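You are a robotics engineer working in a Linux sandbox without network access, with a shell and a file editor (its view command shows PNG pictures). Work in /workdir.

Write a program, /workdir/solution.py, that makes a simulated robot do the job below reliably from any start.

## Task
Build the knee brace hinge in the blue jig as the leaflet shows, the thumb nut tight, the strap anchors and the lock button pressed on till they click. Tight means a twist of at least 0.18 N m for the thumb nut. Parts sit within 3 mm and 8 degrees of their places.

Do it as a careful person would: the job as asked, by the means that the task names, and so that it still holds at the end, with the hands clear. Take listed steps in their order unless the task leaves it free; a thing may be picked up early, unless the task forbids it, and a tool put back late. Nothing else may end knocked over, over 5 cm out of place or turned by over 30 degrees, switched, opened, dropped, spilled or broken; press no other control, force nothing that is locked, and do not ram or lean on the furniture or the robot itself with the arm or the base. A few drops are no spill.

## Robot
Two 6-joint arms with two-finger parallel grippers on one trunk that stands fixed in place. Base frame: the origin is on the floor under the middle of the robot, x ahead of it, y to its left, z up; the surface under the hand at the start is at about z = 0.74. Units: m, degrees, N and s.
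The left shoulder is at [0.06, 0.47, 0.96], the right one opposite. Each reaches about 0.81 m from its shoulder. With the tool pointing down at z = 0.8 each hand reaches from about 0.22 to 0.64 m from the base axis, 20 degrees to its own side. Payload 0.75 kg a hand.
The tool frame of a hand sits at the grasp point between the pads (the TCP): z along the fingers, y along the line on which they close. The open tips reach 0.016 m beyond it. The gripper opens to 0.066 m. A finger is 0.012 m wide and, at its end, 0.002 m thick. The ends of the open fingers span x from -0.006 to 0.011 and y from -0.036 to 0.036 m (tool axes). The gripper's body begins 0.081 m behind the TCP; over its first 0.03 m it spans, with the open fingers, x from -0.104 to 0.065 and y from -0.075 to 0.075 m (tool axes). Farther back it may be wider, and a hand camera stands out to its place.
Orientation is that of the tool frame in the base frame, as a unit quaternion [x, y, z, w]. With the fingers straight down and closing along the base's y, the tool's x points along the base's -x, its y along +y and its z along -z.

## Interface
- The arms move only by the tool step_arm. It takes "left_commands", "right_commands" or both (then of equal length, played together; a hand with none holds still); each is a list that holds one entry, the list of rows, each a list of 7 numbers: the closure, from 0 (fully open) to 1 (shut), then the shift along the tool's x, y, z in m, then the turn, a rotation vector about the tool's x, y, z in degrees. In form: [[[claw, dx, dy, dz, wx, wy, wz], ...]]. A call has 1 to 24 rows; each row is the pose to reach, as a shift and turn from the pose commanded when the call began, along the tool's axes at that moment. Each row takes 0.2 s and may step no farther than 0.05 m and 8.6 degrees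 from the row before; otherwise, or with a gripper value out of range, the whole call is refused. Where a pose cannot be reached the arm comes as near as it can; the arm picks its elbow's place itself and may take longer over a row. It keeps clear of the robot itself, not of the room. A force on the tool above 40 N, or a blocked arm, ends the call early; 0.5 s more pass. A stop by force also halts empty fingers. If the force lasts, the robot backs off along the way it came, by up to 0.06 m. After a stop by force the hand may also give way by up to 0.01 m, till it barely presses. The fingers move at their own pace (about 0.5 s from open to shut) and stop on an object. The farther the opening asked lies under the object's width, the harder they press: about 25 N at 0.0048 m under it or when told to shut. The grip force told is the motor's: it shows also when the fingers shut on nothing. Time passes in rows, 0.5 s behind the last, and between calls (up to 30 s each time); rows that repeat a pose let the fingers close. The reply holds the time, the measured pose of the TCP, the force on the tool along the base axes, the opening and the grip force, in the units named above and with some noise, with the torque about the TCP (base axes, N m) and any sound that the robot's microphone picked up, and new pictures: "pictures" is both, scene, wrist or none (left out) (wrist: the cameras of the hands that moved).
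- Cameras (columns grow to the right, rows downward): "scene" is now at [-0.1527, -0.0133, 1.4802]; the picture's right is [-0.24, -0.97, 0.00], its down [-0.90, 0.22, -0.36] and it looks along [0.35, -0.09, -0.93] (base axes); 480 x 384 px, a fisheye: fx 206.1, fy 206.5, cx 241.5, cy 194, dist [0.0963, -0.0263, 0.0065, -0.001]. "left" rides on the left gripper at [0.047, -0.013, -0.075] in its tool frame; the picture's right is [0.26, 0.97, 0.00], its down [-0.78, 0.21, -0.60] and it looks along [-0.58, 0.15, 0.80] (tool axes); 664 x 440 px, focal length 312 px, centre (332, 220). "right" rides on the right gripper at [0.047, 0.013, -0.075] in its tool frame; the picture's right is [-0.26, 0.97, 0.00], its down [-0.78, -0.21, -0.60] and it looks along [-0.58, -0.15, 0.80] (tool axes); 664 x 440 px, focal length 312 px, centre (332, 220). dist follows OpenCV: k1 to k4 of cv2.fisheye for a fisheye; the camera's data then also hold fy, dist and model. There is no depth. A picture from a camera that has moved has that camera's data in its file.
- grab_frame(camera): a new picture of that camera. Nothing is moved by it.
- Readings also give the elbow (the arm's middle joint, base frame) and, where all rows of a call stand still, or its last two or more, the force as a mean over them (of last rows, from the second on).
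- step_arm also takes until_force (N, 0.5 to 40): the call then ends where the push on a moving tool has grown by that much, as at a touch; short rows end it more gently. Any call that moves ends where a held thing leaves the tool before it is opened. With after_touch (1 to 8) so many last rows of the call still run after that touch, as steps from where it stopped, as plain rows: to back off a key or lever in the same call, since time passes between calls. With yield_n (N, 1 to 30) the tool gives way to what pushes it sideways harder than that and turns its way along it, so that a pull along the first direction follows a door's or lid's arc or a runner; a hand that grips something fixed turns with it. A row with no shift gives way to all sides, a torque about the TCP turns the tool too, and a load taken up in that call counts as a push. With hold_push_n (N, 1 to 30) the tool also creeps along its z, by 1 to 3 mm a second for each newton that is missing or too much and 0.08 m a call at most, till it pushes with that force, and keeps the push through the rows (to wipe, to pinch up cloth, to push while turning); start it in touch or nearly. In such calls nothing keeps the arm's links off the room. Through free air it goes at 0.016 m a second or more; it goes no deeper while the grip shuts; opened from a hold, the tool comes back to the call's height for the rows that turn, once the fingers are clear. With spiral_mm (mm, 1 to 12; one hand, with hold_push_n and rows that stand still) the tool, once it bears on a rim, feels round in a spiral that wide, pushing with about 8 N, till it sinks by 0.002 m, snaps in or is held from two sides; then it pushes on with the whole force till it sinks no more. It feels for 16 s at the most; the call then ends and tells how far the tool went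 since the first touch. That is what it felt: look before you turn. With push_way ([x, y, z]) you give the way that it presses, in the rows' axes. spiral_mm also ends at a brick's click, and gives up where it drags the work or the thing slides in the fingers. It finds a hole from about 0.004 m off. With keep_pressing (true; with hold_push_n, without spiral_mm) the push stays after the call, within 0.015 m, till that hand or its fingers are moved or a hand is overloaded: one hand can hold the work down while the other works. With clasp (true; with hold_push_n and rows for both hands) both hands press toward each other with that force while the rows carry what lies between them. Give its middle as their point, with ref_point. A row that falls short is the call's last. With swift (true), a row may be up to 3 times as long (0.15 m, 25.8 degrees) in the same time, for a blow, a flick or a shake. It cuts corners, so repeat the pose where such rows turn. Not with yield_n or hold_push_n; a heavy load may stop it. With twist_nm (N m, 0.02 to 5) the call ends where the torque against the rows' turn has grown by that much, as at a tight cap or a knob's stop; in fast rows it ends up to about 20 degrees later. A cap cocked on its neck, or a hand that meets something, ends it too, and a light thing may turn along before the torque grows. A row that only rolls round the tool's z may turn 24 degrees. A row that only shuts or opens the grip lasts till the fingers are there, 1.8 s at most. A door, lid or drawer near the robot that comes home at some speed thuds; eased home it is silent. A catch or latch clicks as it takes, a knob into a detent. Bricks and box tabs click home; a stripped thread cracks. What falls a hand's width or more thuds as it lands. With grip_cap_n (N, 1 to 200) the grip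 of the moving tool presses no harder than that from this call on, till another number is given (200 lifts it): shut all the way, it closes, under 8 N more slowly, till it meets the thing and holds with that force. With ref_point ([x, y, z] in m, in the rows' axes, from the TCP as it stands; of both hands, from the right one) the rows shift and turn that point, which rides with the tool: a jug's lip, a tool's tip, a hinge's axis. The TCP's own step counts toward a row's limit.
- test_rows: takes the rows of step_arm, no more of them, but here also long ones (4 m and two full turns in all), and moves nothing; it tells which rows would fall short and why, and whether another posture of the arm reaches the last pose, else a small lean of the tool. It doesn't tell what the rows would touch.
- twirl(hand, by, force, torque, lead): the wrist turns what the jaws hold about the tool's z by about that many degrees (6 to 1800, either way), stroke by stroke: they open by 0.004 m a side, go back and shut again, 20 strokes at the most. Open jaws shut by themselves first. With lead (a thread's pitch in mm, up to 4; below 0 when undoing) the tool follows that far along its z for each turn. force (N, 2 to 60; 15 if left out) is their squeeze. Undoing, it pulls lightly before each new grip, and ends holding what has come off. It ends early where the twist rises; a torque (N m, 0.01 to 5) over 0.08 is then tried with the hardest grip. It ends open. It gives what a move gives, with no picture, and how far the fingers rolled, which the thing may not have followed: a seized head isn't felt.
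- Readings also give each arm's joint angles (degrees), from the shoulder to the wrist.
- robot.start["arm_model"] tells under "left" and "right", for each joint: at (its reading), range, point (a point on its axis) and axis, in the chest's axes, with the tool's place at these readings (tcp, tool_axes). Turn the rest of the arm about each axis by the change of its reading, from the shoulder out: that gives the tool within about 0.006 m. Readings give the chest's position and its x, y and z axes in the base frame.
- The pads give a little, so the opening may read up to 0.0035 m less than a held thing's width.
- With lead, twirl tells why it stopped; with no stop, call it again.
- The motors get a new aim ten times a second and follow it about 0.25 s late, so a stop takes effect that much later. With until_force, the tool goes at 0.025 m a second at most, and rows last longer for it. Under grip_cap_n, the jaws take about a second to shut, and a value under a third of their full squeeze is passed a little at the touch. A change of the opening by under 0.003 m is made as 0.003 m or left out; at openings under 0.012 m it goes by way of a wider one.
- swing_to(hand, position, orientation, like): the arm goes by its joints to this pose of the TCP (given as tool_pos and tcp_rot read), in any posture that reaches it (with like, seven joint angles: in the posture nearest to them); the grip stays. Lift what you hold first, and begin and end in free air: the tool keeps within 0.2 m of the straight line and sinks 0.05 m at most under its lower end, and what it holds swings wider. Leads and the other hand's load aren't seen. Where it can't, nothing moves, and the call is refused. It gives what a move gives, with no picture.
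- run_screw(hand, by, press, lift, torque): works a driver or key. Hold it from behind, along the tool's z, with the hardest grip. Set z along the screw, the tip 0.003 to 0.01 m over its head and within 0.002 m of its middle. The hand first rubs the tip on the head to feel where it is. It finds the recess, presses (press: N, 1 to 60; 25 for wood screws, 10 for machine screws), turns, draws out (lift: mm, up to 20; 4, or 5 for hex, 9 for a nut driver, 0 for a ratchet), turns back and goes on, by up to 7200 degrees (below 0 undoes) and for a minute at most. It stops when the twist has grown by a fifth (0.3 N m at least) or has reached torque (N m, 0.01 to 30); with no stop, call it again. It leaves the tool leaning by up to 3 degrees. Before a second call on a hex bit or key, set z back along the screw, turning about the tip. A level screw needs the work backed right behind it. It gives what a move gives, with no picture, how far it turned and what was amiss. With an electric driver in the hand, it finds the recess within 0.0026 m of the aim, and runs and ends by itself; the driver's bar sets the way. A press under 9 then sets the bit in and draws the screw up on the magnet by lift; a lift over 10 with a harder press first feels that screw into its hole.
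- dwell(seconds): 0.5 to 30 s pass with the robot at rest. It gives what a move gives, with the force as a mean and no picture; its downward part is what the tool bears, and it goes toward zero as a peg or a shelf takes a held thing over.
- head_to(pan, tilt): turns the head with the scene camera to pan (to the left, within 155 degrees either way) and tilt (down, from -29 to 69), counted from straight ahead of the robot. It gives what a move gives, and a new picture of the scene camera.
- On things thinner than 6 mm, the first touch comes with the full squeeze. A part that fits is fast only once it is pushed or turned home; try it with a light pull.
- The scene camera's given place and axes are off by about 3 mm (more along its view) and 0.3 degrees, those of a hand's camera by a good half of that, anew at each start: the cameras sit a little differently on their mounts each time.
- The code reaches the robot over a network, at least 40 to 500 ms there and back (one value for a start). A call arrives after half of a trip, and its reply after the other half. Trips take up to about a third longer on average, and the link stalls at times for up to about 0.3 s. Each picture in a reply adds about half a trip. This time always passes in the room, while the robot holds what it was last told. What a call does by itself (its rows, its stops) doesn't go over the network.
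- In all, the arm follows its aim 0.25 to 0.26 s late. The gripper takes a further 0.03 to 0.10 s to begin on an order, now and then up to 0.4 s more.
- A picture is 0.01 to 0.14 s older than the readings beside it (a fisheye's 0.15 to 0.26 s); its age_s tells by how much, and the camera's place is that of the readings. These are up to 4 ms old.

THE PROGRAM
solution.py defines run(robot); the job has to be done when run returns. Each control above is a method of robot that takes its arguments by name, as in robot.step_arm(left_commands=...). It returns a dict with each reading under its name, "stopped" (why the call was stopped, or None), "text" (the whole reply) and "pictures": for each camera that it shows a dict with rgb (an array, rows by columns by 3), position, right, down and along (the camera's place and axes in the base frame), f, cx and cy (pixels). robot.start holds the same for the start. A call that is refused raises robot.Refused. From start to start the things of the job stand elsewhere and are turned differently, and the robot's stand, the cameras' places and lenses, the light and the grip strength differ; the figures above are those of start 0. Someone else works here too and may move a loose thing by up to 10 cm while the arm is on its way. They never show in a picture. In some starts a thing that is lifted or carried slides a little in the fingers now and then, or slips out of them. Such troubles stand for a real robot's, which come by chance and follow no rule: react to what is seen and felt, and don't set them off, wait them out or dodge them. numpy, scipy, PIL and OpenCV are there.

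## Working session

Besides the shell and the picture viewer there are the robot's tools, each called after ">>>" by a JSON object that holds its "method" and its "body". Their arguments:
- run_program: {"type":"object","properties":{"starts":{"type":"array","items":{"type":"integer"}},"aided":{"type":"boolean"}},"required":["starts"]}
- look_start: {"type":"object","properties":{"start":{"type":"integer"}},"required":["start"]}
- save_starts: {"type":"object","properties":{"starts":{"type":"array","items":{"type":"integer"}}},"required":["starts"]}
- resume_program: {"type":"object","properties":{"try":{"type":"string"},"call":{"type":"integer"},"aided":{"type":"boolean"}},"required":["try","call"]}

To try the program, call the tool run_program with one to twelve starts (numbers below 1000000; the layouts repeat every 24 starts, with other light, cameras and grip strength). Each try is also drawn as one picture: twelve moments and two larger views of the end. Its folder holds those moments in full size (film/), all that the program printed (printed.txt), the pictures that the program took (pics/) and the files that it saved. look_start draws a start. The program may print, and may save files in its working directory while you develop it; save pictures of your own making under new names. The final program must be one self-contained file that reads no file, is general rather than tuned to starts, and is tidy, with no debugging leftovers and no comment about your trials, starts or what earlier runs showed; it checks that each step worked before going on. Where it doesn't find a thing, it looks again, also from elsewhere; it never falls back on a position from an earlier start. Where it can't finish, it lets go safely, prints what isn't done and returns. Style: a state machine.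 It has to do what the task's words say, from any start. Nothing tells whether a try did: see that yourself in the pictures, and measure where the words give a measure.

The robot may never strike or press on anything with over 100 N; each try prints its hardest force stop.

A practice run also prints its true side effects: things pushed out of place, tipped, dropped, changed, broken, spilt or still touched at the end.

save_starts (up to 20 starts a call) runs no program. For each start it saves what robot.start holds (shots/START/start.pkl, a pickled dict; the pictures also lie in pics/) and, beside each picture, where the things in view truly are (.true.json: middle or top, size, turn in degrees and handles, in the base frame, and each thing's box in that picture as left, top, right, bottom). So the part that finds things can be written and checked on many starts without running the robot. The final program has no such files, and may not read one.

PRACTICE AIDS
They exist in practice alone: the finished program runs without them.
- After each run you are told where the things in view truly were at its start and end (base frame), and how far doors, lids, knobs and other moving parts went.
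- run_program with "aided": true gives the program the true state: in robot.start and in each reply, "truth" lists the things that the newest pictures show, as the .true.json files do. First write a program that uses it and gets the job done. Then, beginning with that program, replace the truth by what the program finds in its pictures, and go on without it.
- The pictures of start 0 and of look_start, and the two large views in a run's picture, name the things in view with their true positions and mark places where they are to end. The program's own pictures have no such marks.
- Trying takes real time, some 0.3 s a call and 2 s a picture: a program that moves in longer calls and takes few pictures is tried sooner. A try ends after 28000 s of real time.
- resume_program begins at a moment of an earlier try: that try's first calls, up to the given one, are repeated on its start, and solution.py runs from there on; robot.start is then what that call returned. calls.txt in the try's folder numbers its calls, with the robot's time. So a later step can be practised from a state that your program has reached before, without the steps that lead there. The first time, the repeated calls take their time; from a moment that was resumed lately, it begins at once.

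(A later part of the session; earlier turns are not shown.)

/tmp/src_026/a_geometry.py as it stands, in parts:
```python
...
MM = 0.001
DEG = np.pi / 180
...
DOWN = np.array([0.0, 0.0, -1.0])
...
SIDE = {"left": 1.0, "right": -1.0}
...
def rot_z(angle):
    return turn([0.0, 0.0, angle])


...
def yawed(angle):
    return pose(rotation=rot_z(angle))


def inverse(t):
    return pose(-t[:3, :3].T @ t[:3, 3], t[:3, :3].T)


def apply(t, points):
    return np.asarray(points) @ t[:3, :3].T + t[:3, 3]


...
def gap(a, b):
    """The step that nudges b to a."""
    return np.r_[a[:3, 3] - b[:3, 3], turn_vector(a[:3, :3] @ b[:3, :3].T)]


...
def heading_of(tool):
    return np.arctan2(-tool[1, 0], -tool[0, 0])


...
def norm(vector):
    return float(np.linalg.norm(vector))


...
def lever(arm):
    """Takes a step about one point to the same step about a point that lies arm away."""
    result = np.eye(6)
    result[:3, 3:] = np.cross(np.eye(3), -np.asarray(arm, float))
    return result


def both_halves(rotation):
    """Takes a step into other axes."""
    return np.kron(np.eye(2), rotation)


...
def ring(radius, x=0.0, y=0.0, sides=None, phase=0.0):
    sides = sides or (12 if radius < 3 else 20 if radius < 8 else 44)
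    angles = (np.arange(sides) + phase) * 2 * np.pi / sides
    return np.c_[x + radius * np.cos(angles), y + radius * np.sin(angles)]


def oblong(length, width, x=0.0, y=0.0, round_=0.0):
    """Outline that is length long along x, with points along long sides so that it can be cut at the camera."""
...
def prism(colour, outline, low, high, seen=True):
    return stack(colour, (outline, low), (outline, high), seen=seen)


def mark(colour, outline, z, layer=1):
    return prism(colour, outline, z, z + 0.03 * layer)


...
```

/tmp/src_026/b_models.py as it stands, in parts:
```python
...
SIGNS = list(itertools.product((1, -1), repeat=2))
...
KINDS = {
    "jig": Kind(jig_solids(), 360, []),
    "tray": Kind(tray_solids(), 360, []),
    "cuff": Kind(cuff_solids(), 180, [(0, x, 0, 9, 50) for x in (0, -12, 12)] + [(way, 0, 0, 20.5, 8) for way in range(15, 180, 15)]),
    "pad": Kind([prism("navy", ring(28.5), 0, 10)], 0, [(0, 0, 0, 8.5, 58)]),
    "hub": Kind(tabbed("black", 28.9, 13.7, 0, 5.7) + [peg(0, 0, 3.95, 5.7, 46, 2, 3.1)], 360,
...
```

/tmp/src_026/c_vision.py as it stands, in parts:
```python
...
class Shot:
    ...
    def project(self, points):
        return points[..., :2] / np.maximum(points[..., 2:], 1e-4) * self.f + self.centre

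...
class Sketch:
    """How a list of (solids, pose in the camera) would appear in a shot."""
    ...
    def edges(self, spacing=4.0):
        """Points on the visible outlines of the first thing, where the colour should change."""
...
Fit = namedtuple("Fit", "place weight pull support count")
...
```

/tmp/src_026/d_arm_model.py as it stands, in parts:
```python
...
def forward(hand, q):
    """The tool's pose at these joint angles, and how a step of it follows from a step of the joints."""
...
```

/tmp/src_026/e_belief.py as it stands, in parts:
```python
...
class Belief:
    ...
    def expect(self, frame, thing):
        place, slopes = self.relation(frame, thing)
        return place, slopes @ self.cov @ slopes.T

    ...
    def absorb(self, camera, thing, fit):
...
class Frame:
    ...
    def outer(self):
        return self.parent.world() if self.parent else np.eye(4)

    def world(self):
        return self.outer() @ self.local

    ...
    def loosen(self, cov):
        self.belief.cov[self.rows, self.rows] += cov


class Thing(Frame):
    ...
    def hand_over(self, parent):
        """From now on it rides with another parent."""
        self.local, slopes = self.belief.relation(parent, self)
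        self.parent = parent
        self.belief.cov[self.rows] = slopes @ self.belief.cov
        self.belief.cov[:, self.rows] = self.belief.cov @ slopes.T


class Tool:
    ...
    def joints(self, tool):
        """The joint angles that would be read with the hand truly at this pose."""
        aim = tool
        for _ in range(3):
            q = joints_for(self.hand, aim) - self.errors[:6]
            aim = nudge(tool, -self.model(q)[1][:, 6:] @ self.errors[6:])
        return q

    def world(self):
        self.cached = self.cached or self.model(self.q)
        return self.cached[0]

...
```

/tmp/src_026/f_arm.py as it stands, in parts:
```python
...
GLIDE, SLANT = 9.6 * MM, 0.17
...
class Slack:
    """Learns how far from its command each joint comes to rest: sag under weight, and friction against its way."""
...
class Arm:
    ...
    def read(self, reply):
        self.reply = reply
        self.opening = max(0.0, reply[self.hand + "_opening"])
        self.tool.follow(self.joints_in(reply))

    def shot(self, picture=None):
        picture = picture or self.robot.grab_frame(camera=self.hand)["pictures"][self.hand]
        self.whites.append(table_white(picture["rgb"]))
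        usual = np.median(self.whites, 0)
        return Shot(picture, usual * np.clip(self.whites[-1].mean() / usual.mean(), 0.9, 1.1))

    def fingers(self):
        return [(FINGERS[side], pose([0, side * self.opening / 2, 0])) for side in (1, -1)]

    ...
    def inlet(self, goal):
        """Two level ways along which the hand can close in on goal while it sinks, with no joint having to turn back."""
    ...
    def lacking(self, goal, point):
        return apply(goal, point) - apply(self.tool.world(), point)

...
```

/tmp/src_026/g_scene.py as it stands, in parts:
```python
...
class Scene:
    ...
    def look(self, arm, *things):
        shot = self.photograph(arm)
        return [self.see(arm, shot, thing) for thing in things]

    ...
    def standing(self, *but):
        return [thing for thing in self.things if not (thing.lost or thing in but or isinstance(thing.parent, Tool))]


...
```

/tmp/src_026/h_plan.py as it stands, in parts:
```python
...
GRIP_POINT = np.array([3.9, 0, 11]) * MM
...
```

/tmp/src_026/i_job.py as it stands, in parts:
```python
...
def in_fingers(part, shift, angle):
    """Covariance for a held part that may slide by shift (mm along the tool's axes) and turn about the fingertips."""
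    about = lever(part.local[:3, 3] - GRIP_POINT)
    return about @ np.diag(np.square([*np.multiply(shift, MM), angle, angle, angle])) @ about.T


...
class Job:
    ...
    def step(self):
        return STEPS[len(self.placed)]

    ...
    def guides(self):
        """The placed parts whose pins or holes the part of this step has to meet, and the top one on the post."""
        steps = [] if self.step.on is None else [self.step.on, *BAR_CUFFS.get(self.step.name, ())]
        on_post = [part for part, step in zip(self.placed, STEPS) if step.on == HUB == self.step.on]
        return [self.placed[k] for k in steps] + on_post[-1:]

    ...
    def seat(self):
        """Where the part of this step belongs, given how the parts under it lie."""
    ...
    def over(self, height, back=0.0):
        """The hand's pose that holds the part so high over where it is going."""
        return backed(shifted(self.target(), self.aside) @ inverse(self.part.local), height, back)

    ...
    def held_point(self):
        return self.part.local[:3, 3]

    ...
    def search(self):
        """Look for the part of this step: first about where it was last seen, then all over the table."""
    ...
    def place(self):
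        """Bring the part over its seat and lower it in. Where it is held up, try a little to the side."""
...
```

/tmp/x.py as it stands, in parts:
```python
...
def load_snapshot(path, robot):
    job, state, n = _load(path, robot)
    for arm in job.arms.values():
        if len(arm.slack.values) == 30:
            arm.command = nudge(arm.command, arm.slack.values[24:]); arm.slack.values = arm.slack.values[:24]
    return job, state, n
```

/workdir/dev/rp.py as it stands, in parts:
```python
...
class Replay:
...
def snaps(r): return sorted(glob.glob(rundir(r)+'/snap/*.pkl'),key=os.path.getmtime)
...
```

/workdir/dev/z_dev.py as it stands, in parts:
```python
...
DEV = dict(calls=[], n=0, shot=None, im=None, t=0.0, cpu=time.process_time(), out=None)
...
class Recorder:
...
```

```bash
cd /workdir; python3 dev/bias.py 026_start{0..9}; cat > /tmp/t4.py <<'E'
import sys,re
exec(open('/workdir/dev/rp.py').read().split("if __name__")[0])
np.set_printoptions(precision=1)
def inlet2(self, goal, depth, flat=True):
    q = self.tool.joints(goal)
    slopes = forward(self.hand, q)[1]
    rates, levers = np.linalg.pinv(slopes, 0.003)[:, :3], np.linalg.norm(slopes[:2 if flat else 3], axis=0)
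    def turning_back(ways):
        moves = (DOWN + SLANT * np.array([[1, 1], [0, 0], [2, 0], [0, 2], [2, 2]]) @ ways) @ rates.T * GLIDE
        back = np.clip(-np.sign(moves[0]) * moves, 0, 2 * Slack.USUAL[:, 2]) @ levers
        after = np.clip(-np.sign(moves[0]) * (rates @ DOWN) * depth, 0, 2 * Slack.USUAL[:, 2]) @ levers
        return back.sum() + 3*after
    opts=[(turning_back(rot_z(-SIDE[self.hand] * q[0]).T[:2] * np.array(signs)[:, None])/MM, signs) for signs in SIGNS]
    return sorted(opts)
import collections
D=collections.defaultdict(list)
for s in range(10):
    r=f'026_start{s}'
    for f in [f for f in snaps(r) if f.endswith('_release.pkl')]:
        job,_,n=load_snapshot(f,None); arm=job.plan.arm; g=job.over(job.step.gate*MM); q=arm.tool.joints(g)
        old=arm.inlet(g); so=tuple(np.sign(np.diag(old@rot_z(-SIDE[arm.hand]*q[0])[:, :2])).astype(int))
        new=inlet2(arm,g,job.step.gate*MM-job.plan.drop)
        drift=rot_z(SIDE[arm.hand]*q[0])@-arm.lacking(job.over(job.plan.drop),job.held_point())/MM
        D[len(job.placed),job.step.name].append(f"{s} {arm.hand[0]} q{(q/DEG).round(0)} old{so[0]:+d}{so[1]:+d} new{new[0][1][0]:+d}{new[0][1][1]:+d} {new[0][0]:.1f}/{new[1][0]:.1f} drift{drift[:2]}")
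for k in sorted(D):
    print(k); print('   '+'\n   '.join(D[k][:5]))
E
python3 /tmp/t4.py
```

```text
cuff       n 40 mean [-0.5 -0.2  0.4] sd [0.5 0.4 0.4]
pad        n 10 mean [-0.6 -0.1  0.9] sd [0.7 0.3 0.3]
hub        n 10 mean [-0.3 -0.4  0.2] sd [0.6 0.4 0.3]
washer     n 26 mean [-1.1 -0.3  0.3] sd [0.5 0.4 0.3]
thigh bar  n  9 mean [-0.4 -0.3  0.3] sd [0.8 0.9 0.4]
calf bar   n 10 mean [-2.8 -0.2  0.2] sd [1.8 0.8 0.8]
plate      n  8 mean [ 0.4 -0.2  0. ] sd [0.3 0.4 0.6]
green pin  n  8 mean [ 0.1 -0.   0.2] sd [0.4 0.5 0.6]
red pin    n  8 mean [0.  0.2 0.3] sd [0.7 0.4 0.2]
nut        n  8 mean [-0.6  0.4  0.3] sd [0.4 0.3 0.3]
button     n  7 mean [-0.3 -0.3  0. ] sd [0.2 0.3 0.2]
anchor     n 21 mean [-0.3  0.   0.1] sd [0.3 0.3 0.2]
(0, 'cuff')
   0 l q[ 33.  70.  35.   3.  57. -16.] old+1+1 new-1+1 1.3/1.9 drift[0.7 0.1]
   1 l q[ 34.  68.  38.   2.  54. -15.] old-1+1 new-1+1 0.8/1.2 drift[0.1 0.5]
   2 l q[ 38.  68.  43. -19.  49.  49.] old-1+1 new-1+1 0.0/0.0 drift[0.1 0.6]
   3 l q[ 32.  68.  39.   8.  54. -15.] old-1+1 new-1+1 0.7/0.7 drift[-0.2  0.3]
   4 l q[ 40.  69.  41. -23.  51.  47.] old-1+1 new-1+1 0.0/0.0 drift[-0.   0.5]
(1, 'cuff')
   0 l q[28. 71. 34. -6. 70. 27.] old+1-1 new-1+1 1.5/1.5 drift[ 1.7 -0.4]
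   1 l q[29. 69. 37. -7. 67. 29.] old-1-1 new-1-1 0.9/0.9 drift[0.3 0.4]
   2 l q[27. 66. 43. -4. 61. 30.] old-1-1 new-1-1 0.0/0.1 drift[0.2 0.1]
   3 l q[27. 68. 37. -1. 68. 29.] old-1-1 new-1-1 1.0/1.2 drift[ 0.3 -0.9]
   4 l q[29. 66. 43. -7. 61. 28.] old-1-1 new-1-1 0.0/0.0 drift[-0.2 -0.1]
(2, 'cuff')
   0 r q[38. 67. 42. -5. 45.  6.] old-1+1 new-1+1 0.1/0.4 drift[-0.2 -0.6]
   1 r q[ 41.  70.  39. -21.  50.  57.] old-1-1 new-1-1 0.1/0.1 drift[-0.  -0.9]
   2 r q[ 41.  71.  36. -24.  53.  59.] old+1-1 new-1-1 0.5/0.5 drift[ 1.7 -0.8]
   3 r q[36. 69. 38. -1. 49.  5.] old-1+1 new-1+1 0.6/0.9 drift[0.5 0.2]
   4 r q[ 34.  68.  39.   6.  48. -13.] old-1-1 new-1-1 0.5/0.7 drift[ 0.7 -0.5]
(3, 'cuff')
   0 r q[ 34.  69.  38. -12.  63.  34.] old-1-1 new-1-1 0.8/0.8 drift[-0.3 -0.4]
   1 r q[30. 70. 33. -1. 67. 36.] old+1+1 new-1+1 1.8/2.0 drift[ 1.8 -0. ]
   2 r q[31. 69. 37. -4. 67. 39.] old-1+1 new-1+1 1.2/1.2 drift[0.3 0.1]
   3 r q[32. 70. 34. -8. 66. 33.] old+1+1 new-1-1 1.5/1.5 drift[ 1.5 -0.2]
   4 r q[32. 70. 33. -8. 70. 35.] old+1+1 new-1-1 1.8/1.8 drift[ 1.6 -0.2]
(4, 'pad')
   0 l q[ 47.  76.  35. -40.  35.  52.] old+1+1 new+1+1 1.5/1.7 drift[-1.   0.7]
   1 l q[ 48.  74.  38. -42.  32.  55.] old+1+1 new+1+1 1.1/1.3 drift[-0.1  1. ]
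   2 l q[ 46.  75.  36. -36.  34.  54.] old+1+1 new+1+1 1.3/1.5 drift[-0.5 -0.4]
   3 l q[ 49.  78.  31. -47.  42.  74.] old+1+1 new+1+1 2.0/4.3 drift[0.6 0.2]
   4 l q[ 47.  75.  37. -38.  33.  50.] old+1+1 new+1+1 1.2/1.4 drift[-0.8  0.7]
(5, 'hub')
   0 l q[ 43.  67.  41. -11.  30.  11.] old-1-1 new-1-1 0.1/0.3 drift[0.  0.4]
   1 l q[ 47.  67.  42. -33.  30.  41.] old-1+1 new-1+1 0.0/0.0 drift[-0.7  0.9]
   2 l q[ 43.  66.  42. -15.  30.  24.] old-1+1 new-1+1 0.1/0.1 drift[-0.3  0.8]
   3 l q[ 38.  65.  44.  16.  27. -18.] old-1-1 new-1-1 0.0/0.0 drift[-0.1  0.3]
   4 l q[ 51.  74.  33. -55.  46.  73.] old+1+1 new-1+1 0.6/0.6 drift[-0.6  1. ]
(6, 'washer')
   0 l q[41. 70. 39. -1. 30. -0.] old-1-1 new-1-1 0.0/1.0 drift[-1.7 -0.2]
   1 l q[42. 67. 46. -4. 21.  2.] old-1-1 new-1-1 0.0/1.6 drift[-0.9 -0.3]
   2 l q[41. 67. 47. -0. 21.  2.] old-1-1 new-1-1 0.0/0.2 drift[-1.4  0.7]
   3 l q[40. 70. 38.  2. 33.  1.] old-1+1 new-1+1 0.3/1.9 drift[-1.  0.]
   4 l q[42. 68. 42. -4. 28.  1.] old-1-1 new-1-1 0.0/1.9 drift[-1.5 -0.4]
(7, 'thigh bar')
   0 l q[ 21.  68.  40.  34.  64. -83.] old-1+1 new-1-1 0.3/0.3 drift[ 0.  -0.2]
   1 l q[ 22.  66.  42.  33.  61. -84.] old-1-1 new-1-1 0.0/0.0 drift[ 0.5 -1.1]
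   2 l q[ 19.  68.  42.  44.  63. -87.] old-1-1 new-1-1 0.0/0.0 drift[-1.8 -1.1]
   3 l q[ 20.  67.  42.  39.  63. -83.] old-1-1 new-1-1 0.2/0.2 drift[-2.  -2.1]
   4 l q[ 21.  67.  41.  35.  63. -86.] old-1-1 new-1-1 0.1/0.1 drift[-0.4  0.5]
(8, 'washer')
   0 l q[41. 70. 37. -3. 34.  1.] old-1-1 new-1-1 0.5/2.3 drift[ 2.1 -0.8]
   1 l q[42. 67. 46. -2. 21. -0.] old-1-1 new-1-1 0.0/0.9 drift[-0.7 -0.3]
   2 l q[40. 69. 38.  2. 33.  1.] old-1+1 new-1+1 0.3/1.7 drift[-0.3  0.2]
   3 l q[40. 67. 45.  1. 25.  2.] old-1+1 new-1+1 0.0/0.8 drift[-0.4  0.4]
   4 l q[41. 70. 38. -2. 33. -1.] old-1-1 new-1-1 0.3/1.5 drift[-0.9  0.2]
(9, 'calf bar')
   0 r q[ 24.  71.  35.  36.  63. -83.] old+1+1 new-1+1 0.9/0.9 drift[ 1.9 -0.1]
   1 r q[ 21.  70.  36.  45.  63. -80.] old+1+1 new-1+1 0.6/0.6 drift[0.  3.4]
   2 r q[ 19.  72.  38.  57.  64. -90.] old+1+1 new+1+1 0.2/1.0 drift[0.8 1.1]
   2 r q[ 20.  71.  37.  50.  65. -84.] old-1+1 new-1+1 0.1/0.1 drift[0.2 1.7]
   3 r q[ 22.  75.  28.  42.  70. -83.] old+1+1 new-1+1 2.0/2.0 drift[0.4 0.6]
(10, 'washer')
   0 l q[41. 69. 40. -1. 31. -1.] old-1-1 new-1-1 0.0/0.3 drift[ 0. -0.]
   1 l q[42. 70. 38. -3. 32.  1.] old-1-1 new-1-1 0.3/1.8 drift[-0.5  0.3]
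   2 l q[40. 69. 39.  3. 32. -1.] old-1+1 new-1+1 0.2/1.9 drift[-0.3  0.2]
   3 l q[40. 70. 37.  3. 35.  1.] old-1+1 new-1+1 0.6/1.9 drift[-0.9  0.6]
   4 l q[41. 70. 37. -2. 34. -1.] old-1-1 new-1-1 0.4/1.2 drift[-0.7 -0.5]
(11, 'plate')
   0 r q[ 39.  72.  36.  27.  31. -43.] old+1+1 new-1+1 0.2/0.2 drift[-0.2  0.5]
   1 r q[ 37.  68.  45.  36.  21. -46.] old+1-1 new+1-1 0.2/0.3 drift[ 0.8 -0.4]
   2 r q[ 37.  71.  37.  34.  31. -38.] old-1+1 new-1+1 0.0/0.0 drift[-0.5  0.5]
   3 r q[ 37.  73.  34.  32.  35. -44.] old+1+1 new-1+1 0.6/0.6 drift[-0.8  0.2]
   4 r q[ 38.  73.  35.  32.  32. -43.] old+1+1 new+1+1 0.8/0.9 drift[ 0.8 -0. ]
(12, 'green pin')
   0 l q[42. 63. 50. -4. 28.  2.] old-1-1 new-1-1 0.0/2.1 drift[-1.2  0.9]
   1 l q[43. 62. 52. -8. 24.  5.] old-1-1 new-1-1 0.0/0.4 drift[-1.2  0.3]
   2 l q[41. 62. 49. -0. 30.  3.] old-1-1 new-1-1 0.0/0.0 drift[ 0.9 -0.1]
   3 l q[41. 62. 50.  2. 28.  2.] old-1+1 new-1+1 0.0/1.4 drift[1.5 0.8]
   4 l q[42. 63. 47. -3. 32. -1.] old-1-1 new-1-1 0.0/1.7 drift[0.6 0.1]
(13, 'red pin')
   0 l q[ 38.  67.  42.  30.  36. -48.] old-1-1 new-1-1 0.0/0.0 drift[ 0.6 -0.2]
   1 l q[ 39.  67.  43.  30.  33. -48.] old-1-1 new-1-1 0.0/0.0 drift[ 0.5 -0.4]
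   2 l q[ 36.  66.  45.  39.  33. -53.] old-1-1 new-1-1 0.0/0.0 drift[-1.6 -0.5]
   3 l q[ 36.  66.  44.  36.  34. -49.] old-1-1 new-1-1 0.0/0.0 drift[ 1.5 -1.4]
   4 l q[ 38.  67.  43.  31.  34. -50.] old-1-1 new-1-1 0.0/0.0 drift[ 0.4 -1.2]
(14, 'nut')
   0 r q[44. 69. 41. -8. 24.  5.] old-1+1 new-1+1 0.0/0.4 drift[-1.1 -0.1]
   1 r q[40. 68. 40.  7. 28.  0.] old-1-1 new-1-1 0.2/0.7 drift[-0.4 -0.1]
   2 r q[40. 70. 35.  9. 32. -6.] old+1-1 new-1-1 0.8/1.1 drift[ 0. -0.]
   3 r q[41. 69. 39.  6. 27. -9.] old-1-1 new-1-1 0.0/0.6 drift[-0.6 -0.1]
   4 r q[ 40.  70.  39.  13.  26. -18.] old-1-1 new-1-1 0.0/0.1 drift[-0.5 -0.3]
(15, 'button')
   0 l q[ 44.  75.  28. -30.  56.  54.] old+1-1 new-1+1 2.1/2.1 drift[0.9 0.7]
   1 l q[ 46.  72.  35. -34.  49.  60.] old+1+1 new-1+1 0.5/0.5 drift[-0.1  0.4]
   2 l q[ 44.  72.  36. -30.  50.  60.] old+1+1 new-1+1 0.4/0.4 drift[0.2 0.2]
   3 l q[ 44.  71.  36. -28.  50.  59.] old+1+1 new-1+1 0.5/0.5 drift[1.7 0.9]
   4 l q[ 45.  73.  33. -34.  51.  57.] old+1+1 new-1+1 0.8/0.8 drift[0.2 0.5]
(16, 'anchor')
   0 l q[ 39.  70.  34. -19.  58.  44.] old+1-1 new-1+1 1.3/1.3 drift[ 1.7 -0.6]
   1 l q[ 39.  69.  37. -21.  55.  46.] old-1+1 new-1+1 0.8/0.8 drift[-0.2  0.9]
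   2 l q[ 37.  69.  37. -15.  56.  45.] old-1+1 new-1+1 0.8/0.8 drift[-0.4 -0.5]
   3 l q[ 37.  69.  37. -15.  56.  45.] old-1+1 new-1+1 0.9/0.9 drift[ 0.5 -0.2]
   4 l q[ 40.  67.  42. -23.  51.  48.] old-1+1 new-1+1 0.0/0.0 drift[0.6 0.4]
(17, 'anchor')
   0 l q[ 30.  62.  49. -11.  56.  33.] old-1+1 new-1+1 0.0/0.0 drift[0.4 0.6]
   1 l q[29. 64. 45. -9. 60. 31.] old-1-1 new-1-1 0.0/0.0 drift[-0.7 -0.4]
   2 l q[28. 61. 50. -6. 56. 32.] old-1-1 new-1-1 0.0/0.0 drift[-0.1 -0.3]
   3 l q[28. 61. 51. -6. 54. 33.] old-1-1 new-1-1 0.0/0.1 drift[ 0.4 -0.4]
   4 l q[ 29.  61.  50. -10.  55.  31.] old-1+1 new-1+1 0.0/0.0 drift[-0.   0.4]
(18, 'anchor')
   0 r q[ 43.  71.  34. -29.  55.  54.] old+1-1 new-1-1 1.1/1.1 drift[ 1.  -0.6]
   1 r q[ 39.  73.  26. -11.  61.  47.] old+1+1 new-1+1 3.5/3.5 drift[ 1.9 -0.4]
   2 r q[ 42.  68.  41. -30.  48.  65.] old-1-1 new-1-1 0.0/0.0 drift[-0.5 -0.2]
   3 r q[ 41.  72.  33. -24.  56.  50.] old+1-1 new-1-1 1.4/1.4 drift[0.5 0. ]
   4 r q[ 43.  70.  37. -32.  52.  58.] old-1-1 new-1-1 0.4/0.4 drift[-0.2  0.8]
(19, 'anchor')
   0 r q[ 34.  65.  42. -15.  59.  37.] old-1+1 new-1-1 0.5/0.5 drift[0.  0.6]
   1 r q[31. 65. 40. -3. 61. 36.] old-1+1 new-1+1 0.8/1.0 drift[0.7 0.5]
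   2 r q[ 32.  64.  45. -10.  56.  43.] old-1+1 new-1+1 0.1/0.1 drift[-0.6 -0.3]
   3 r q[ 32.  65.  43. -11.  58.  35.] old-1+1 new-1+1 0.3/0.3 drift[ 0.3 -0.2]
   4 r q[ 33.  65.  42. -13.  58.  38.] old-1+1 new-1-1 0.3/0.3 drift[-0.2  0.3]
```

```bash
cd /workdir; cat > dev/held.py <<'E'
"""held.py helpers: the job's state at the last hover look of first attempts"""
import sys,re
exec(open('/workdir/dev/rp.py').read().split("if __name__")[0])
np.set_printoptions(precision=2)
class Stop(Exception): pass
def at_hover(r,f):
    os.makedirs('/tmp/rp',exist_ok=True); os.chdir('/tmp/rp')
    rob=Recorder(Replay(r,int(os.path.basename(f).split('_')[0]))); job,state,DEV['n']=load_snapshot(f,rob); DEV.update(out=None,calls=[])
    shots=[]; old=Scene.photograph
    def photo(self,arm):
        s=old(self,arm); shots.append(s)
        if len(shots)==2: raise Stop
        return s
    Scene.photograph=photo
    try: job.place()
    except Stop: pass
    finally: Scene.photograph=old
    return job,shots[-1]
def cases_of(name,runs):
    out=[]
    for r in runs:
        for f in [f for f in snaps(r) if f.endswith('_place.pkl')]:
            job=load_snapshot(f,None)[0]
            if job.step.name==name: out.append(at_hover(r,f))
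    return out
def show(job,shot,solids,place,sc=5,box=(400,400),at=None):
    arm=job.plan.arm
    im=cv2.resize(np.clip(shot.image[...,::-1]*215,0,255).astype(np.uint8),None,fx=sc,fy=sc,interpolation=cv2.INTER_CUBIC)
    fing=[(s,inverse(arm.camera.local)@p) for s,p in arm.fingers()]+[([prism('table',oblong(3000,3000),900,910,False)],np.eye(4))]
    view=inverse(arm.camera.world())
    e=Sketch(shot,[(solids,place)]+[(t.kind.solids,view@t.world()) for t in job.scene.standing()]+fing).edges(2)
    for p in shot.project(apply(place,e.point)): cv2.circle(im,tuple(np.rint(((p+.5)*sc-.5)*16).astype(int)),14,(0,0,255),-1,cv2.LINE_AA,4)
    c=(shot.project(place[:3,3] if at is None else apply(place,at))*sc).astype(int); im=np.pad(im,((box[1],)*2,(box[0],)*2,(0,0)))
    return im[c[1]:c[1]+2*box[1],c[0]:c[0]+2*box[0]][::-1,::-1]
def refit(job,shot,solids):
    arm,part=job.plan.arm,job.part; place,cov=job.scene.belief.expect(arm.camera,part)
    ax=both_halves(arm.camera.world()[:3,:3].T@part.outer()[:3,:3])
    fit=job.scene.fit(arm,shot,solids,place,2*cov+0.3*ax@part.play@ax.T,part)
    R=rot_z(-heading_of(arm.tool.world()))@arm.camera.world()[:3,:3]
    return fit,np.r_[both_halves(R)@gap(fit.place,place)/([MM]*3+[DEG]*3),fit.support]
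E
cat > /tmp/t5.py <<'E'
exec(open('/workdir/dev/held.py').read())
cs=cases_of('washer',[f'026_start{s}' for s in (1,2,3,5)])
def W(r=13,t=3,b=4.5): return [prism("nylon", ring(r), 0, t), mark("bore", ring(b), t)]
for kw in ({},dict(r=13.15),dict(t=3.3),dict(b=4.3),dict(b=4.7)):
    o=np.array([refit(j,s,W(**kw))[1] for j,s in cs]); print(kw,o.mean(0),o.std(0)[:3])
cv2.imwrite('/tmp/a.png',np.hstack([show(j,s,W(),refit(j,s,W())[0].place,6,(330,330)) for j,s in (cs[0],cs[4],cs[8])]))
E
python3 /tmp/t5.py
```

```text
{} [-0.03 -0.02  0.01 -0.29 -0.17  0.03  0.62] [0.24 0.02 0.11]
{'r': 13.15} [ 0.03 -0.01 -0.   -0.26  0.13  0.04  0.62] [0.26 0.03 0.11]
{'t': 3.3} [-0.01 -0.03 -0.26 -0.48  0.46  0.03  0.63] [0.32 0.03 0.14]
{'b': 4.3} [-0.23 -0.04  0.12 -0.19  0.16 -0.1   0.6 ] [0.29 0.02 0.12]
{'b': 4.7} [ 0.09 -0.   -0.06 -0.4  -0.29 -0.1   0.62] [0.22 0.03 0.1 ]
```

View /tmp/a.png

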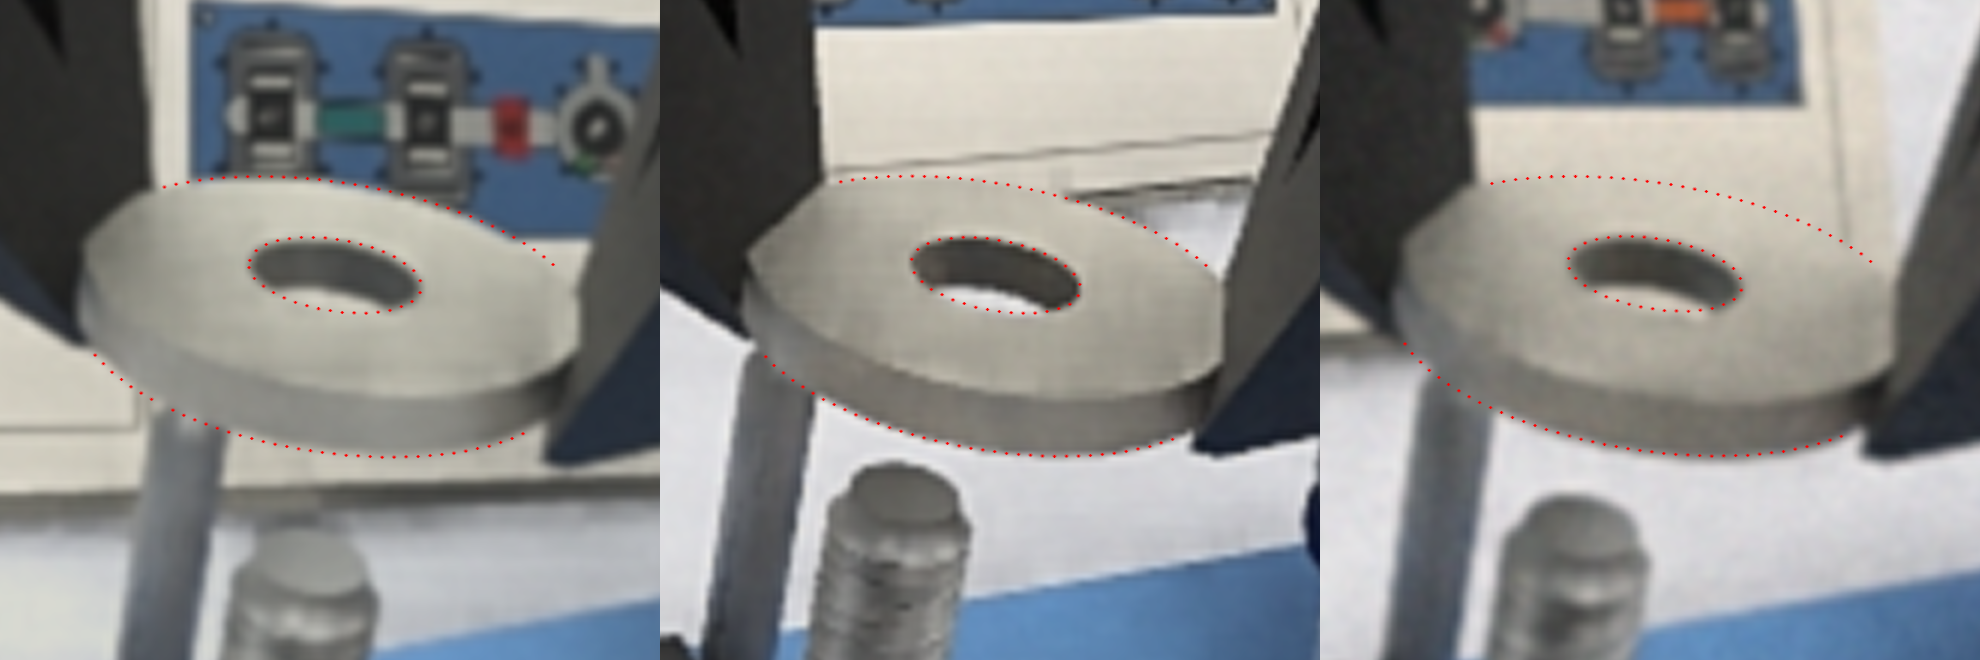

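```bash
cd /workdir; cat >> dev/held.py <<'E'
def from_pick(r,f,count=4,kinds={}):
    os.makedirs('/tmp/rp',exist_ok=True); os.chdir('/tmp/rp'); keep=dict(KINDS); KINDS.update(kinds)
    rob=Recorder(Replay(r,int(os.path.basename(f).split('_')[0]))); job,state,DEV['n']=load_snapshot(f,rob); DEV.update(out=None,calls=[])
    rob=rob.robot; C=list(rob.C); arm=job.plan.arm; part=job.part; sup=[]; old=Scene.fit
    def fit(self,arm,shot,solids,start,prior,thing=None,steady=False):
        r=old(self,arm,shot,solids,start,prior,thing,steady)
        if thing is part: sup.append((r.support,r.count))
        return r
    Scene.fit=fit; held=False; looks=0; out=[]
    for n,name,kw,rep in C:
        if name=='step_arm':
            h='left' if 'left_commands' in kw else 'right'; job.arms[h].read(rep)
            if 'grip_cap_n' in kw and not held:
                held=True; plan=job.plan; part.local = part.local @ yawed(plan.skew); part.hand_over(arm.tool); part.play = in_fingers(part, (2.5, 1.5, 2.5), 5 * DEG)
                part.loosen(in_fingers(part, (0.4, 1.5, 0.4), 0.7 * DEG) + part.play * abs(plan.skew) * 3)
                across = lever(GRIP_POINT - inverse(plan.hold)[:3, 3])[1] / (0.3 * MM)
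                job.scene.belief.absorb(arm.tool, part, Fit(inverse(plan.hold), np.outer(across, across), np.zeros(6), 1, 1))
        elif name=='grab_frame':
            rob.C=[(n,name,kw,rep)]; sup.clear()
            job.scene.look(arm,*(job.guides() if held else []),part); out.append(sup[0]); looks+=held
            if looks==2: break
    Scene.fit=old; KINDS.update(keep)
    miss=rot_z(-heading_of(arm.tool.world()))@(part.world()-job.seat())[:3,3]/MM
    return np.r_[miss,np.array(out[:2]+out[-2:]).T.ravel()]
def picks_of(name,runs):
    return [(r,f) for r in runs for f in snaps(r) if f.endswith('_pick.pkl') and (j:=load_snapshot(f,None)[0]).step.name==name and j.stopover is None]
E
cat > /tmp/t5.py <<'E'
exec(open('/workdir/dev/held.py').read())
ps=picks_of('washer',[f'026_start{s}' for s in (1,2,3,5)])
base=np.array([from_pick(r,f) for r,f in ps]); print(base.mean(0))
def W(r=13,t=3,b=4.5): return [prism("bore", ring(r), 0, t), mark("nylon", ring(r), t), mark("bore", ring(b), t, 2)]
for kw in ({},dict(r=13.15)):
    o=np.array([from_pick(r,f,kinds={'washer':KINDS['washer']._replace(solids=W(**kw))}) for r,f in ps]); print(kw,(o-base).mean(0)[:3],(o-base).std(0)[:3],o.mean(0)[3:],o.min(0)[3:])
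E
time python3 /tmp/t5.py
```

```text
[ 1.58 -0.4  44.45  0.92  0.83  0.63  0.61 43.2  49.06 19.29 18.5 ]
{} [ 0.03 -0.   -0.03] [0.08 0.02 0.03] [ 0.94  0.94  0.78  0.8  50.69 67.25 38.59 40.2 ] [ 0.9   0.9   0.73  0.75 44.81 57.62 34.97 37.82]
{'r': 13.15} [ 0.27  0.03 -0.11] [0.09 0.02 0.03] [ 0.93  0.94  0.78  0.81 50.92 67.35 38.51 40.14] [ 0.88  0.9   0.71  0.75 44.5  58.62 36.29 37.96]
real	0m21.990s
user	0m42.142s
sys	0m0.187s
```

```bash
cd /workdir; for d in runs/02[456]_start*; do n=$(grep -c "== next_step" $d/log.txt); echo "$d placed $n : $(grep -a '!' $d/log.txt | grep -av 'None' | cut -c1-110 | tr '\n' ';')"; grep -a "== search\|== recover\|== set_down\|== give_up" $d/log.txt | sed 's/ cpu.*//' | tr '\n' ' '; echo; done; grep -ah "thud\|sound" runs/026_start*/log.txt | sed 's/.*None//' | sed "s/'stops so[^']*'//" | sort | uniq -c | sort -rn | head
```

```text
runs/024_start0 placed 7 : 
[ 13   27.2] == search step 0 [395  563.1] == set_down step 7 [530  767.7] == search step 7 [539  800.4] == search step 7 [575  859.1] == give_up step 7 
runs/024_start1 placed 7 : [ 62   92.5]     ! step_arm stopped in row 5 (left hand): the held thing left the tool; the commanded pose is ;[416  546.6]     ! step_arm stopped in row 5 (left hand): the held thing left the tool; the commanded pose is ;
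[ 62   92.5] == recover step 1 [ 64   95.3] == search step 1 [321  426.3] == set_down step 5 [416  546.6] == recover step 7 [418  549.8] == search step 7 [522  751.3] == give_up step 7 
runs/024_start2 placed 7 : [ 48   84.1]     ! step_arm stopped in row 5 (left hand): the held thing left the tool; the commanded pose is ;[142  236.6]     ! step_arm stopped in row 5 (right hand): the held thing left the tool; the commanded pose is;
[ 48   84.1] == recover step 1 [ 50   87.6] == search step 1 [142  236.6] == recover step 3 [144  239.8] == search step 3 [331  573.8] == search step 7 [334  584.6] == search step 7 [370  657.1] == give_up step 7 
runs/024_start4 placed 14 : [ 99  149.6]     ! step_arm stopped in row 7 (right hand): the force on the tool passed its limit at 42 N (the;[309  443.0]     ! step_arm stopped in row 5 (left hand): the held thing left the tool; the commanded pose is ;[479  683.3]     ! step_arm stopped in row 20 (left hand): the arm was blocked (hand on something outside); th;[800 1304.8]     ! step_arm stopped in row 8 (left hand): the torque grew by the amount asked; the commanded p;[803 1313.2]     ! step_arm stopped in row 24 (left hand): the held thing left the tool; the commanded pose is;
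[ 99  149.6] == recover step 2 [135  194.8] == search step 3 [309  443.0] == recover step 7 [311  445.9] == search step 7 [479  683.3] == recover step 8 [869 1534.9] == give_up step 14 
runs/024_start5 placed 3 : [124  256.5]     ! step_arm stopped in row 8 (right hand): the force on the tool passed its limit at 43 N (the;
[122  247.8] == search step 2 [124  256.5] == recover step 2 [140  304.9] == search step 2 [217  462.6] == search step 3 [251  535.1] == search step 3 [289  616.0] == search step 3 [329  701.1] == give_up step 3 
runs/024_start6 placed 14 : [ 76  142.3]     ! step_arm stopped in row 7 (left hand): the force on the tool passed its limit at 40 N (the ;[161  347.6]     ! step_arm stopped in row 11 (right hand): the arm was blocked; the commanded pose is now the;[299  508.4]     ! step_arm stopped in row 5 (right hand): the force on the tool passed its limit at 44 N (the;[358  639.5]     ! step_arm stopped in row 16 (right hand): the force on the tool passed its limit at 41 N (th;
[ 76  142.3] == recover step 1 [161  347.6] == recover step 2 [292  500.4] == set_down step 2 [299  508.4] == recover step 2 [301  511.3] == set_down step 2 [358  639.5] == recover step 2 [375  663.6] == search step 3 [770 1322.2] == set_down step 7 [1058 1803.7] == search step 14 [1062 1813.1] == search step 14 [1066 1823.6] == search step 14 [1070 1834.1] == search step 14 [1074 1844.8] == search step 14 [1078 1855.3] == search step 14 [1082 1865.9] == search step 14 [1084 1871.1] == give_up step 14 
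runs/024_start7 placed 7 : 
[109  153.6] == search step 3 [178  259.5] == recover step 4 [180  262.1] == search step 4 [486  682.7] == set_down step 7 [661  924.2] == give_up step 7 
runs/024_start8 placed 2 : [160  322.1]     ! step_arm stopped in row 4 (right hand): the force on the tool passed its limit at 44 N (the;
[ 50   90.1] == search step 1 [151  297.5] == search step 2 [160  322.1] == recover step 2 [176  369.8] == search step 2 [192  420.0] == search step 2 [314  701.5] == give_up step 2 
runs/025_start3 placed 6 : 
[764 1165.6] == set_down step 15 
runs/026_start0 placed 20 : 
[557  723.2] == set_down step 9 [1073 1497.9] == set_down step 15 
runs/026_start1 placed 20 : 
[701 1035.0] == set_down step 15 [715 1065.4] == search step 15 
runs/026_start2 placed 20 : 
[398  654.7] == set_down step 9 [853 1503.9] == set_down step 15 
runs/026_start3 placed 20 : 
[ 13   28.9] == search step 0 [638 1078.1] == set_down step 15 
runs/026_start4 placed 20 : 
[147  223.3] == search step 5 [685 1073.0] == set_down step 15 
runs/026_start5 placed 20 : 
[ 52   96.2] == search step 1 [663 1205.5] == set_down step 15 
runs/026_start6 placed 20 : 
[675 1226.5] == set_down step 15 
runs/026_start7 placed 6 : [173  251.9]     ! step_arm stopped in row 5 (left hand): the held thing left the tool; the commanded pose is ;
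[173  251.9] == recover step 5 [175  254.7] == search step 5 [381  499.0] == recover step 6 [383  501.8] == search step 6 [435  601.8] == give_up step 6 
runs/026_start8 placed 15 : 
[547  874.9] == search step 14 [775 1321.5] == set_down step 15 [925 1541.2] == set_down step 15 [1080 1757.3] == set_down step 15 [1252 1993.4] == set_down step 15 [1432 2240.2] == set_down step 15 [1593 2461.4] == set_down step 15 
runs/026_start9 placed 10 : 
[364  477.8] == set_down step 10 [378  497.3] == search step 10 [381  506.5] == search step 10 [422  575.7] == give_up step 10 
```

```bash
cd /workdir; cat > /tmp/t6.py <<'E'
import re,glob,numpy as np
for d in sorted(glob.glob('runs/02[456]_start*')):
    name=None;state=None;k=0
    for l in open(d+'/log.txt'):
        if '== ' in l: state=l.split('== ')[1].split()[0]; k=0
        m=re.search(r'plan (.*) (left|right) cost',l)
        if m: name=m[1]
        if 'sink' in l: k=99
        m=re.search(r'(left|right) (.*?) ([\d.]+) n\d+ d \[(.*?)\] s (\d+)',l)
        if m and state=='place' and m[2]==name and k<2 and (name!='washer' or 'seen' not in l or float(re.search(r'seen \[(.*?)\]',l)[1].split()[2])>800):
            k+=1; v=np.array(m[4].split(),float)
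            if np.linalg.norm(v[:3])>2.2 or np.linalg.norm(v[3:])>3.5 or float(m[3])<0.5: print(d[5:],l[:120].strip())
E
python3 /tmp/t6.py
```

```text
024_start0 [ 26   46.6]   left cuff 0.93 n175 d [ 0.5 -0.  -2.6 -0.7 -0.7 -0.3] s 24 | seen [562.8 207.  795. ] true [0.562, 0.207]
024_start1 [178  259.3]   left hub 0.91 n114 d [ 0.7 -0.2 -3.1 -0.1 -0.2 -1.4] s 27 | seen [561.4  18.  815. ] true [0.572, 0.021]
024_start4 [104  161.0]   right cuff 0.64 n124 d [ 1.1  0.1 -2.5 -1.7 -9.5  0.8] s 4 | seen [563.8 -82.6 802.4] true [0.557, -0.086
024_start6 [ 80  150.1]   left cuff 0.96 n194 d [ 2.8 -0.3 -1.  -1.7 -9.8  0.3] s 4 | seen [572.3 100.5 792.8] true [0.565, 0.104]
024_start6 [362  646.1]   right cuff 0.75 n167 d [ 1.  -0.2  6.1  0.6  0.3 -0.5] s 6 | seen [565.3 -85.5 805.9] true [0.56, -0.082]
024_start6 [447  800.0]   left pad 0.96 n94 d [ 1.5 -0.4  1.6  0.2  1.2  1.1] s 18 | seen [569.3  14.9 794.2] true [0.566, 0.018] f
024_start6 [1043 1776.4]   left red pin 0.84 n32 d [ 1.7 -2.4 -1.1 -0.4 -1.   1.5] s 4 | seen [576.7  -4.5 805.6] true [0.57, 0.002
026_start0 [216  311.0]   left washer 0.49 n16 d [ 0.1 -0.1 -0.1  0.1  0.2  0. ] s 0 | seen [569.8  29.5 831.1] true [0.57, 0.03] f
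026_start0 [1292 1792.4]   right anchor 0.97 n142 d [ 0.4 -0.1 -2.6 -0.3 -0.8 -0.3] s 19 | seen [ 562.5 -166.1  809.3] true [0.562,
026_start1 [402  554.6]   right plate 0.97 n143 d [0.  0.7 1.4 2.1 6.4 5.6] s 106 | seen [576.5 -20.1 835.5] true [0.588, -0.017] f
026_start2 [959 1681.8]   left anchor 0.99 n148 d [ 0.2 -0.  -3.8 -0.1 -0.4  0.1] s 146 | seen [594.4 207.3 790.2] true [0.594, 0.2
026_start3 [119  191.1]   right cuff 0.95 n189 d [ 2.6  0.1 -2.3  0.7 -0.7  0.1] s 35 | seen [ 568.2 -159.3  798.6] true [0.564, -0
026_start4 [106  163.4]   right cuff 0.95 n206 d [ 2.6  0.1  0.   0.9 -0.7  0.1] s 22 | seen [ 565.5 -161.7  801.3] true [0.563, -0
026_start8 [363  587.2]   right calf bar 0.62 n79 d [-0.3  0.4 -5.7 -2.7  0.1  0.1] s 13 | seen [592.7 -14.8 833.9] true [0.596, -0
```

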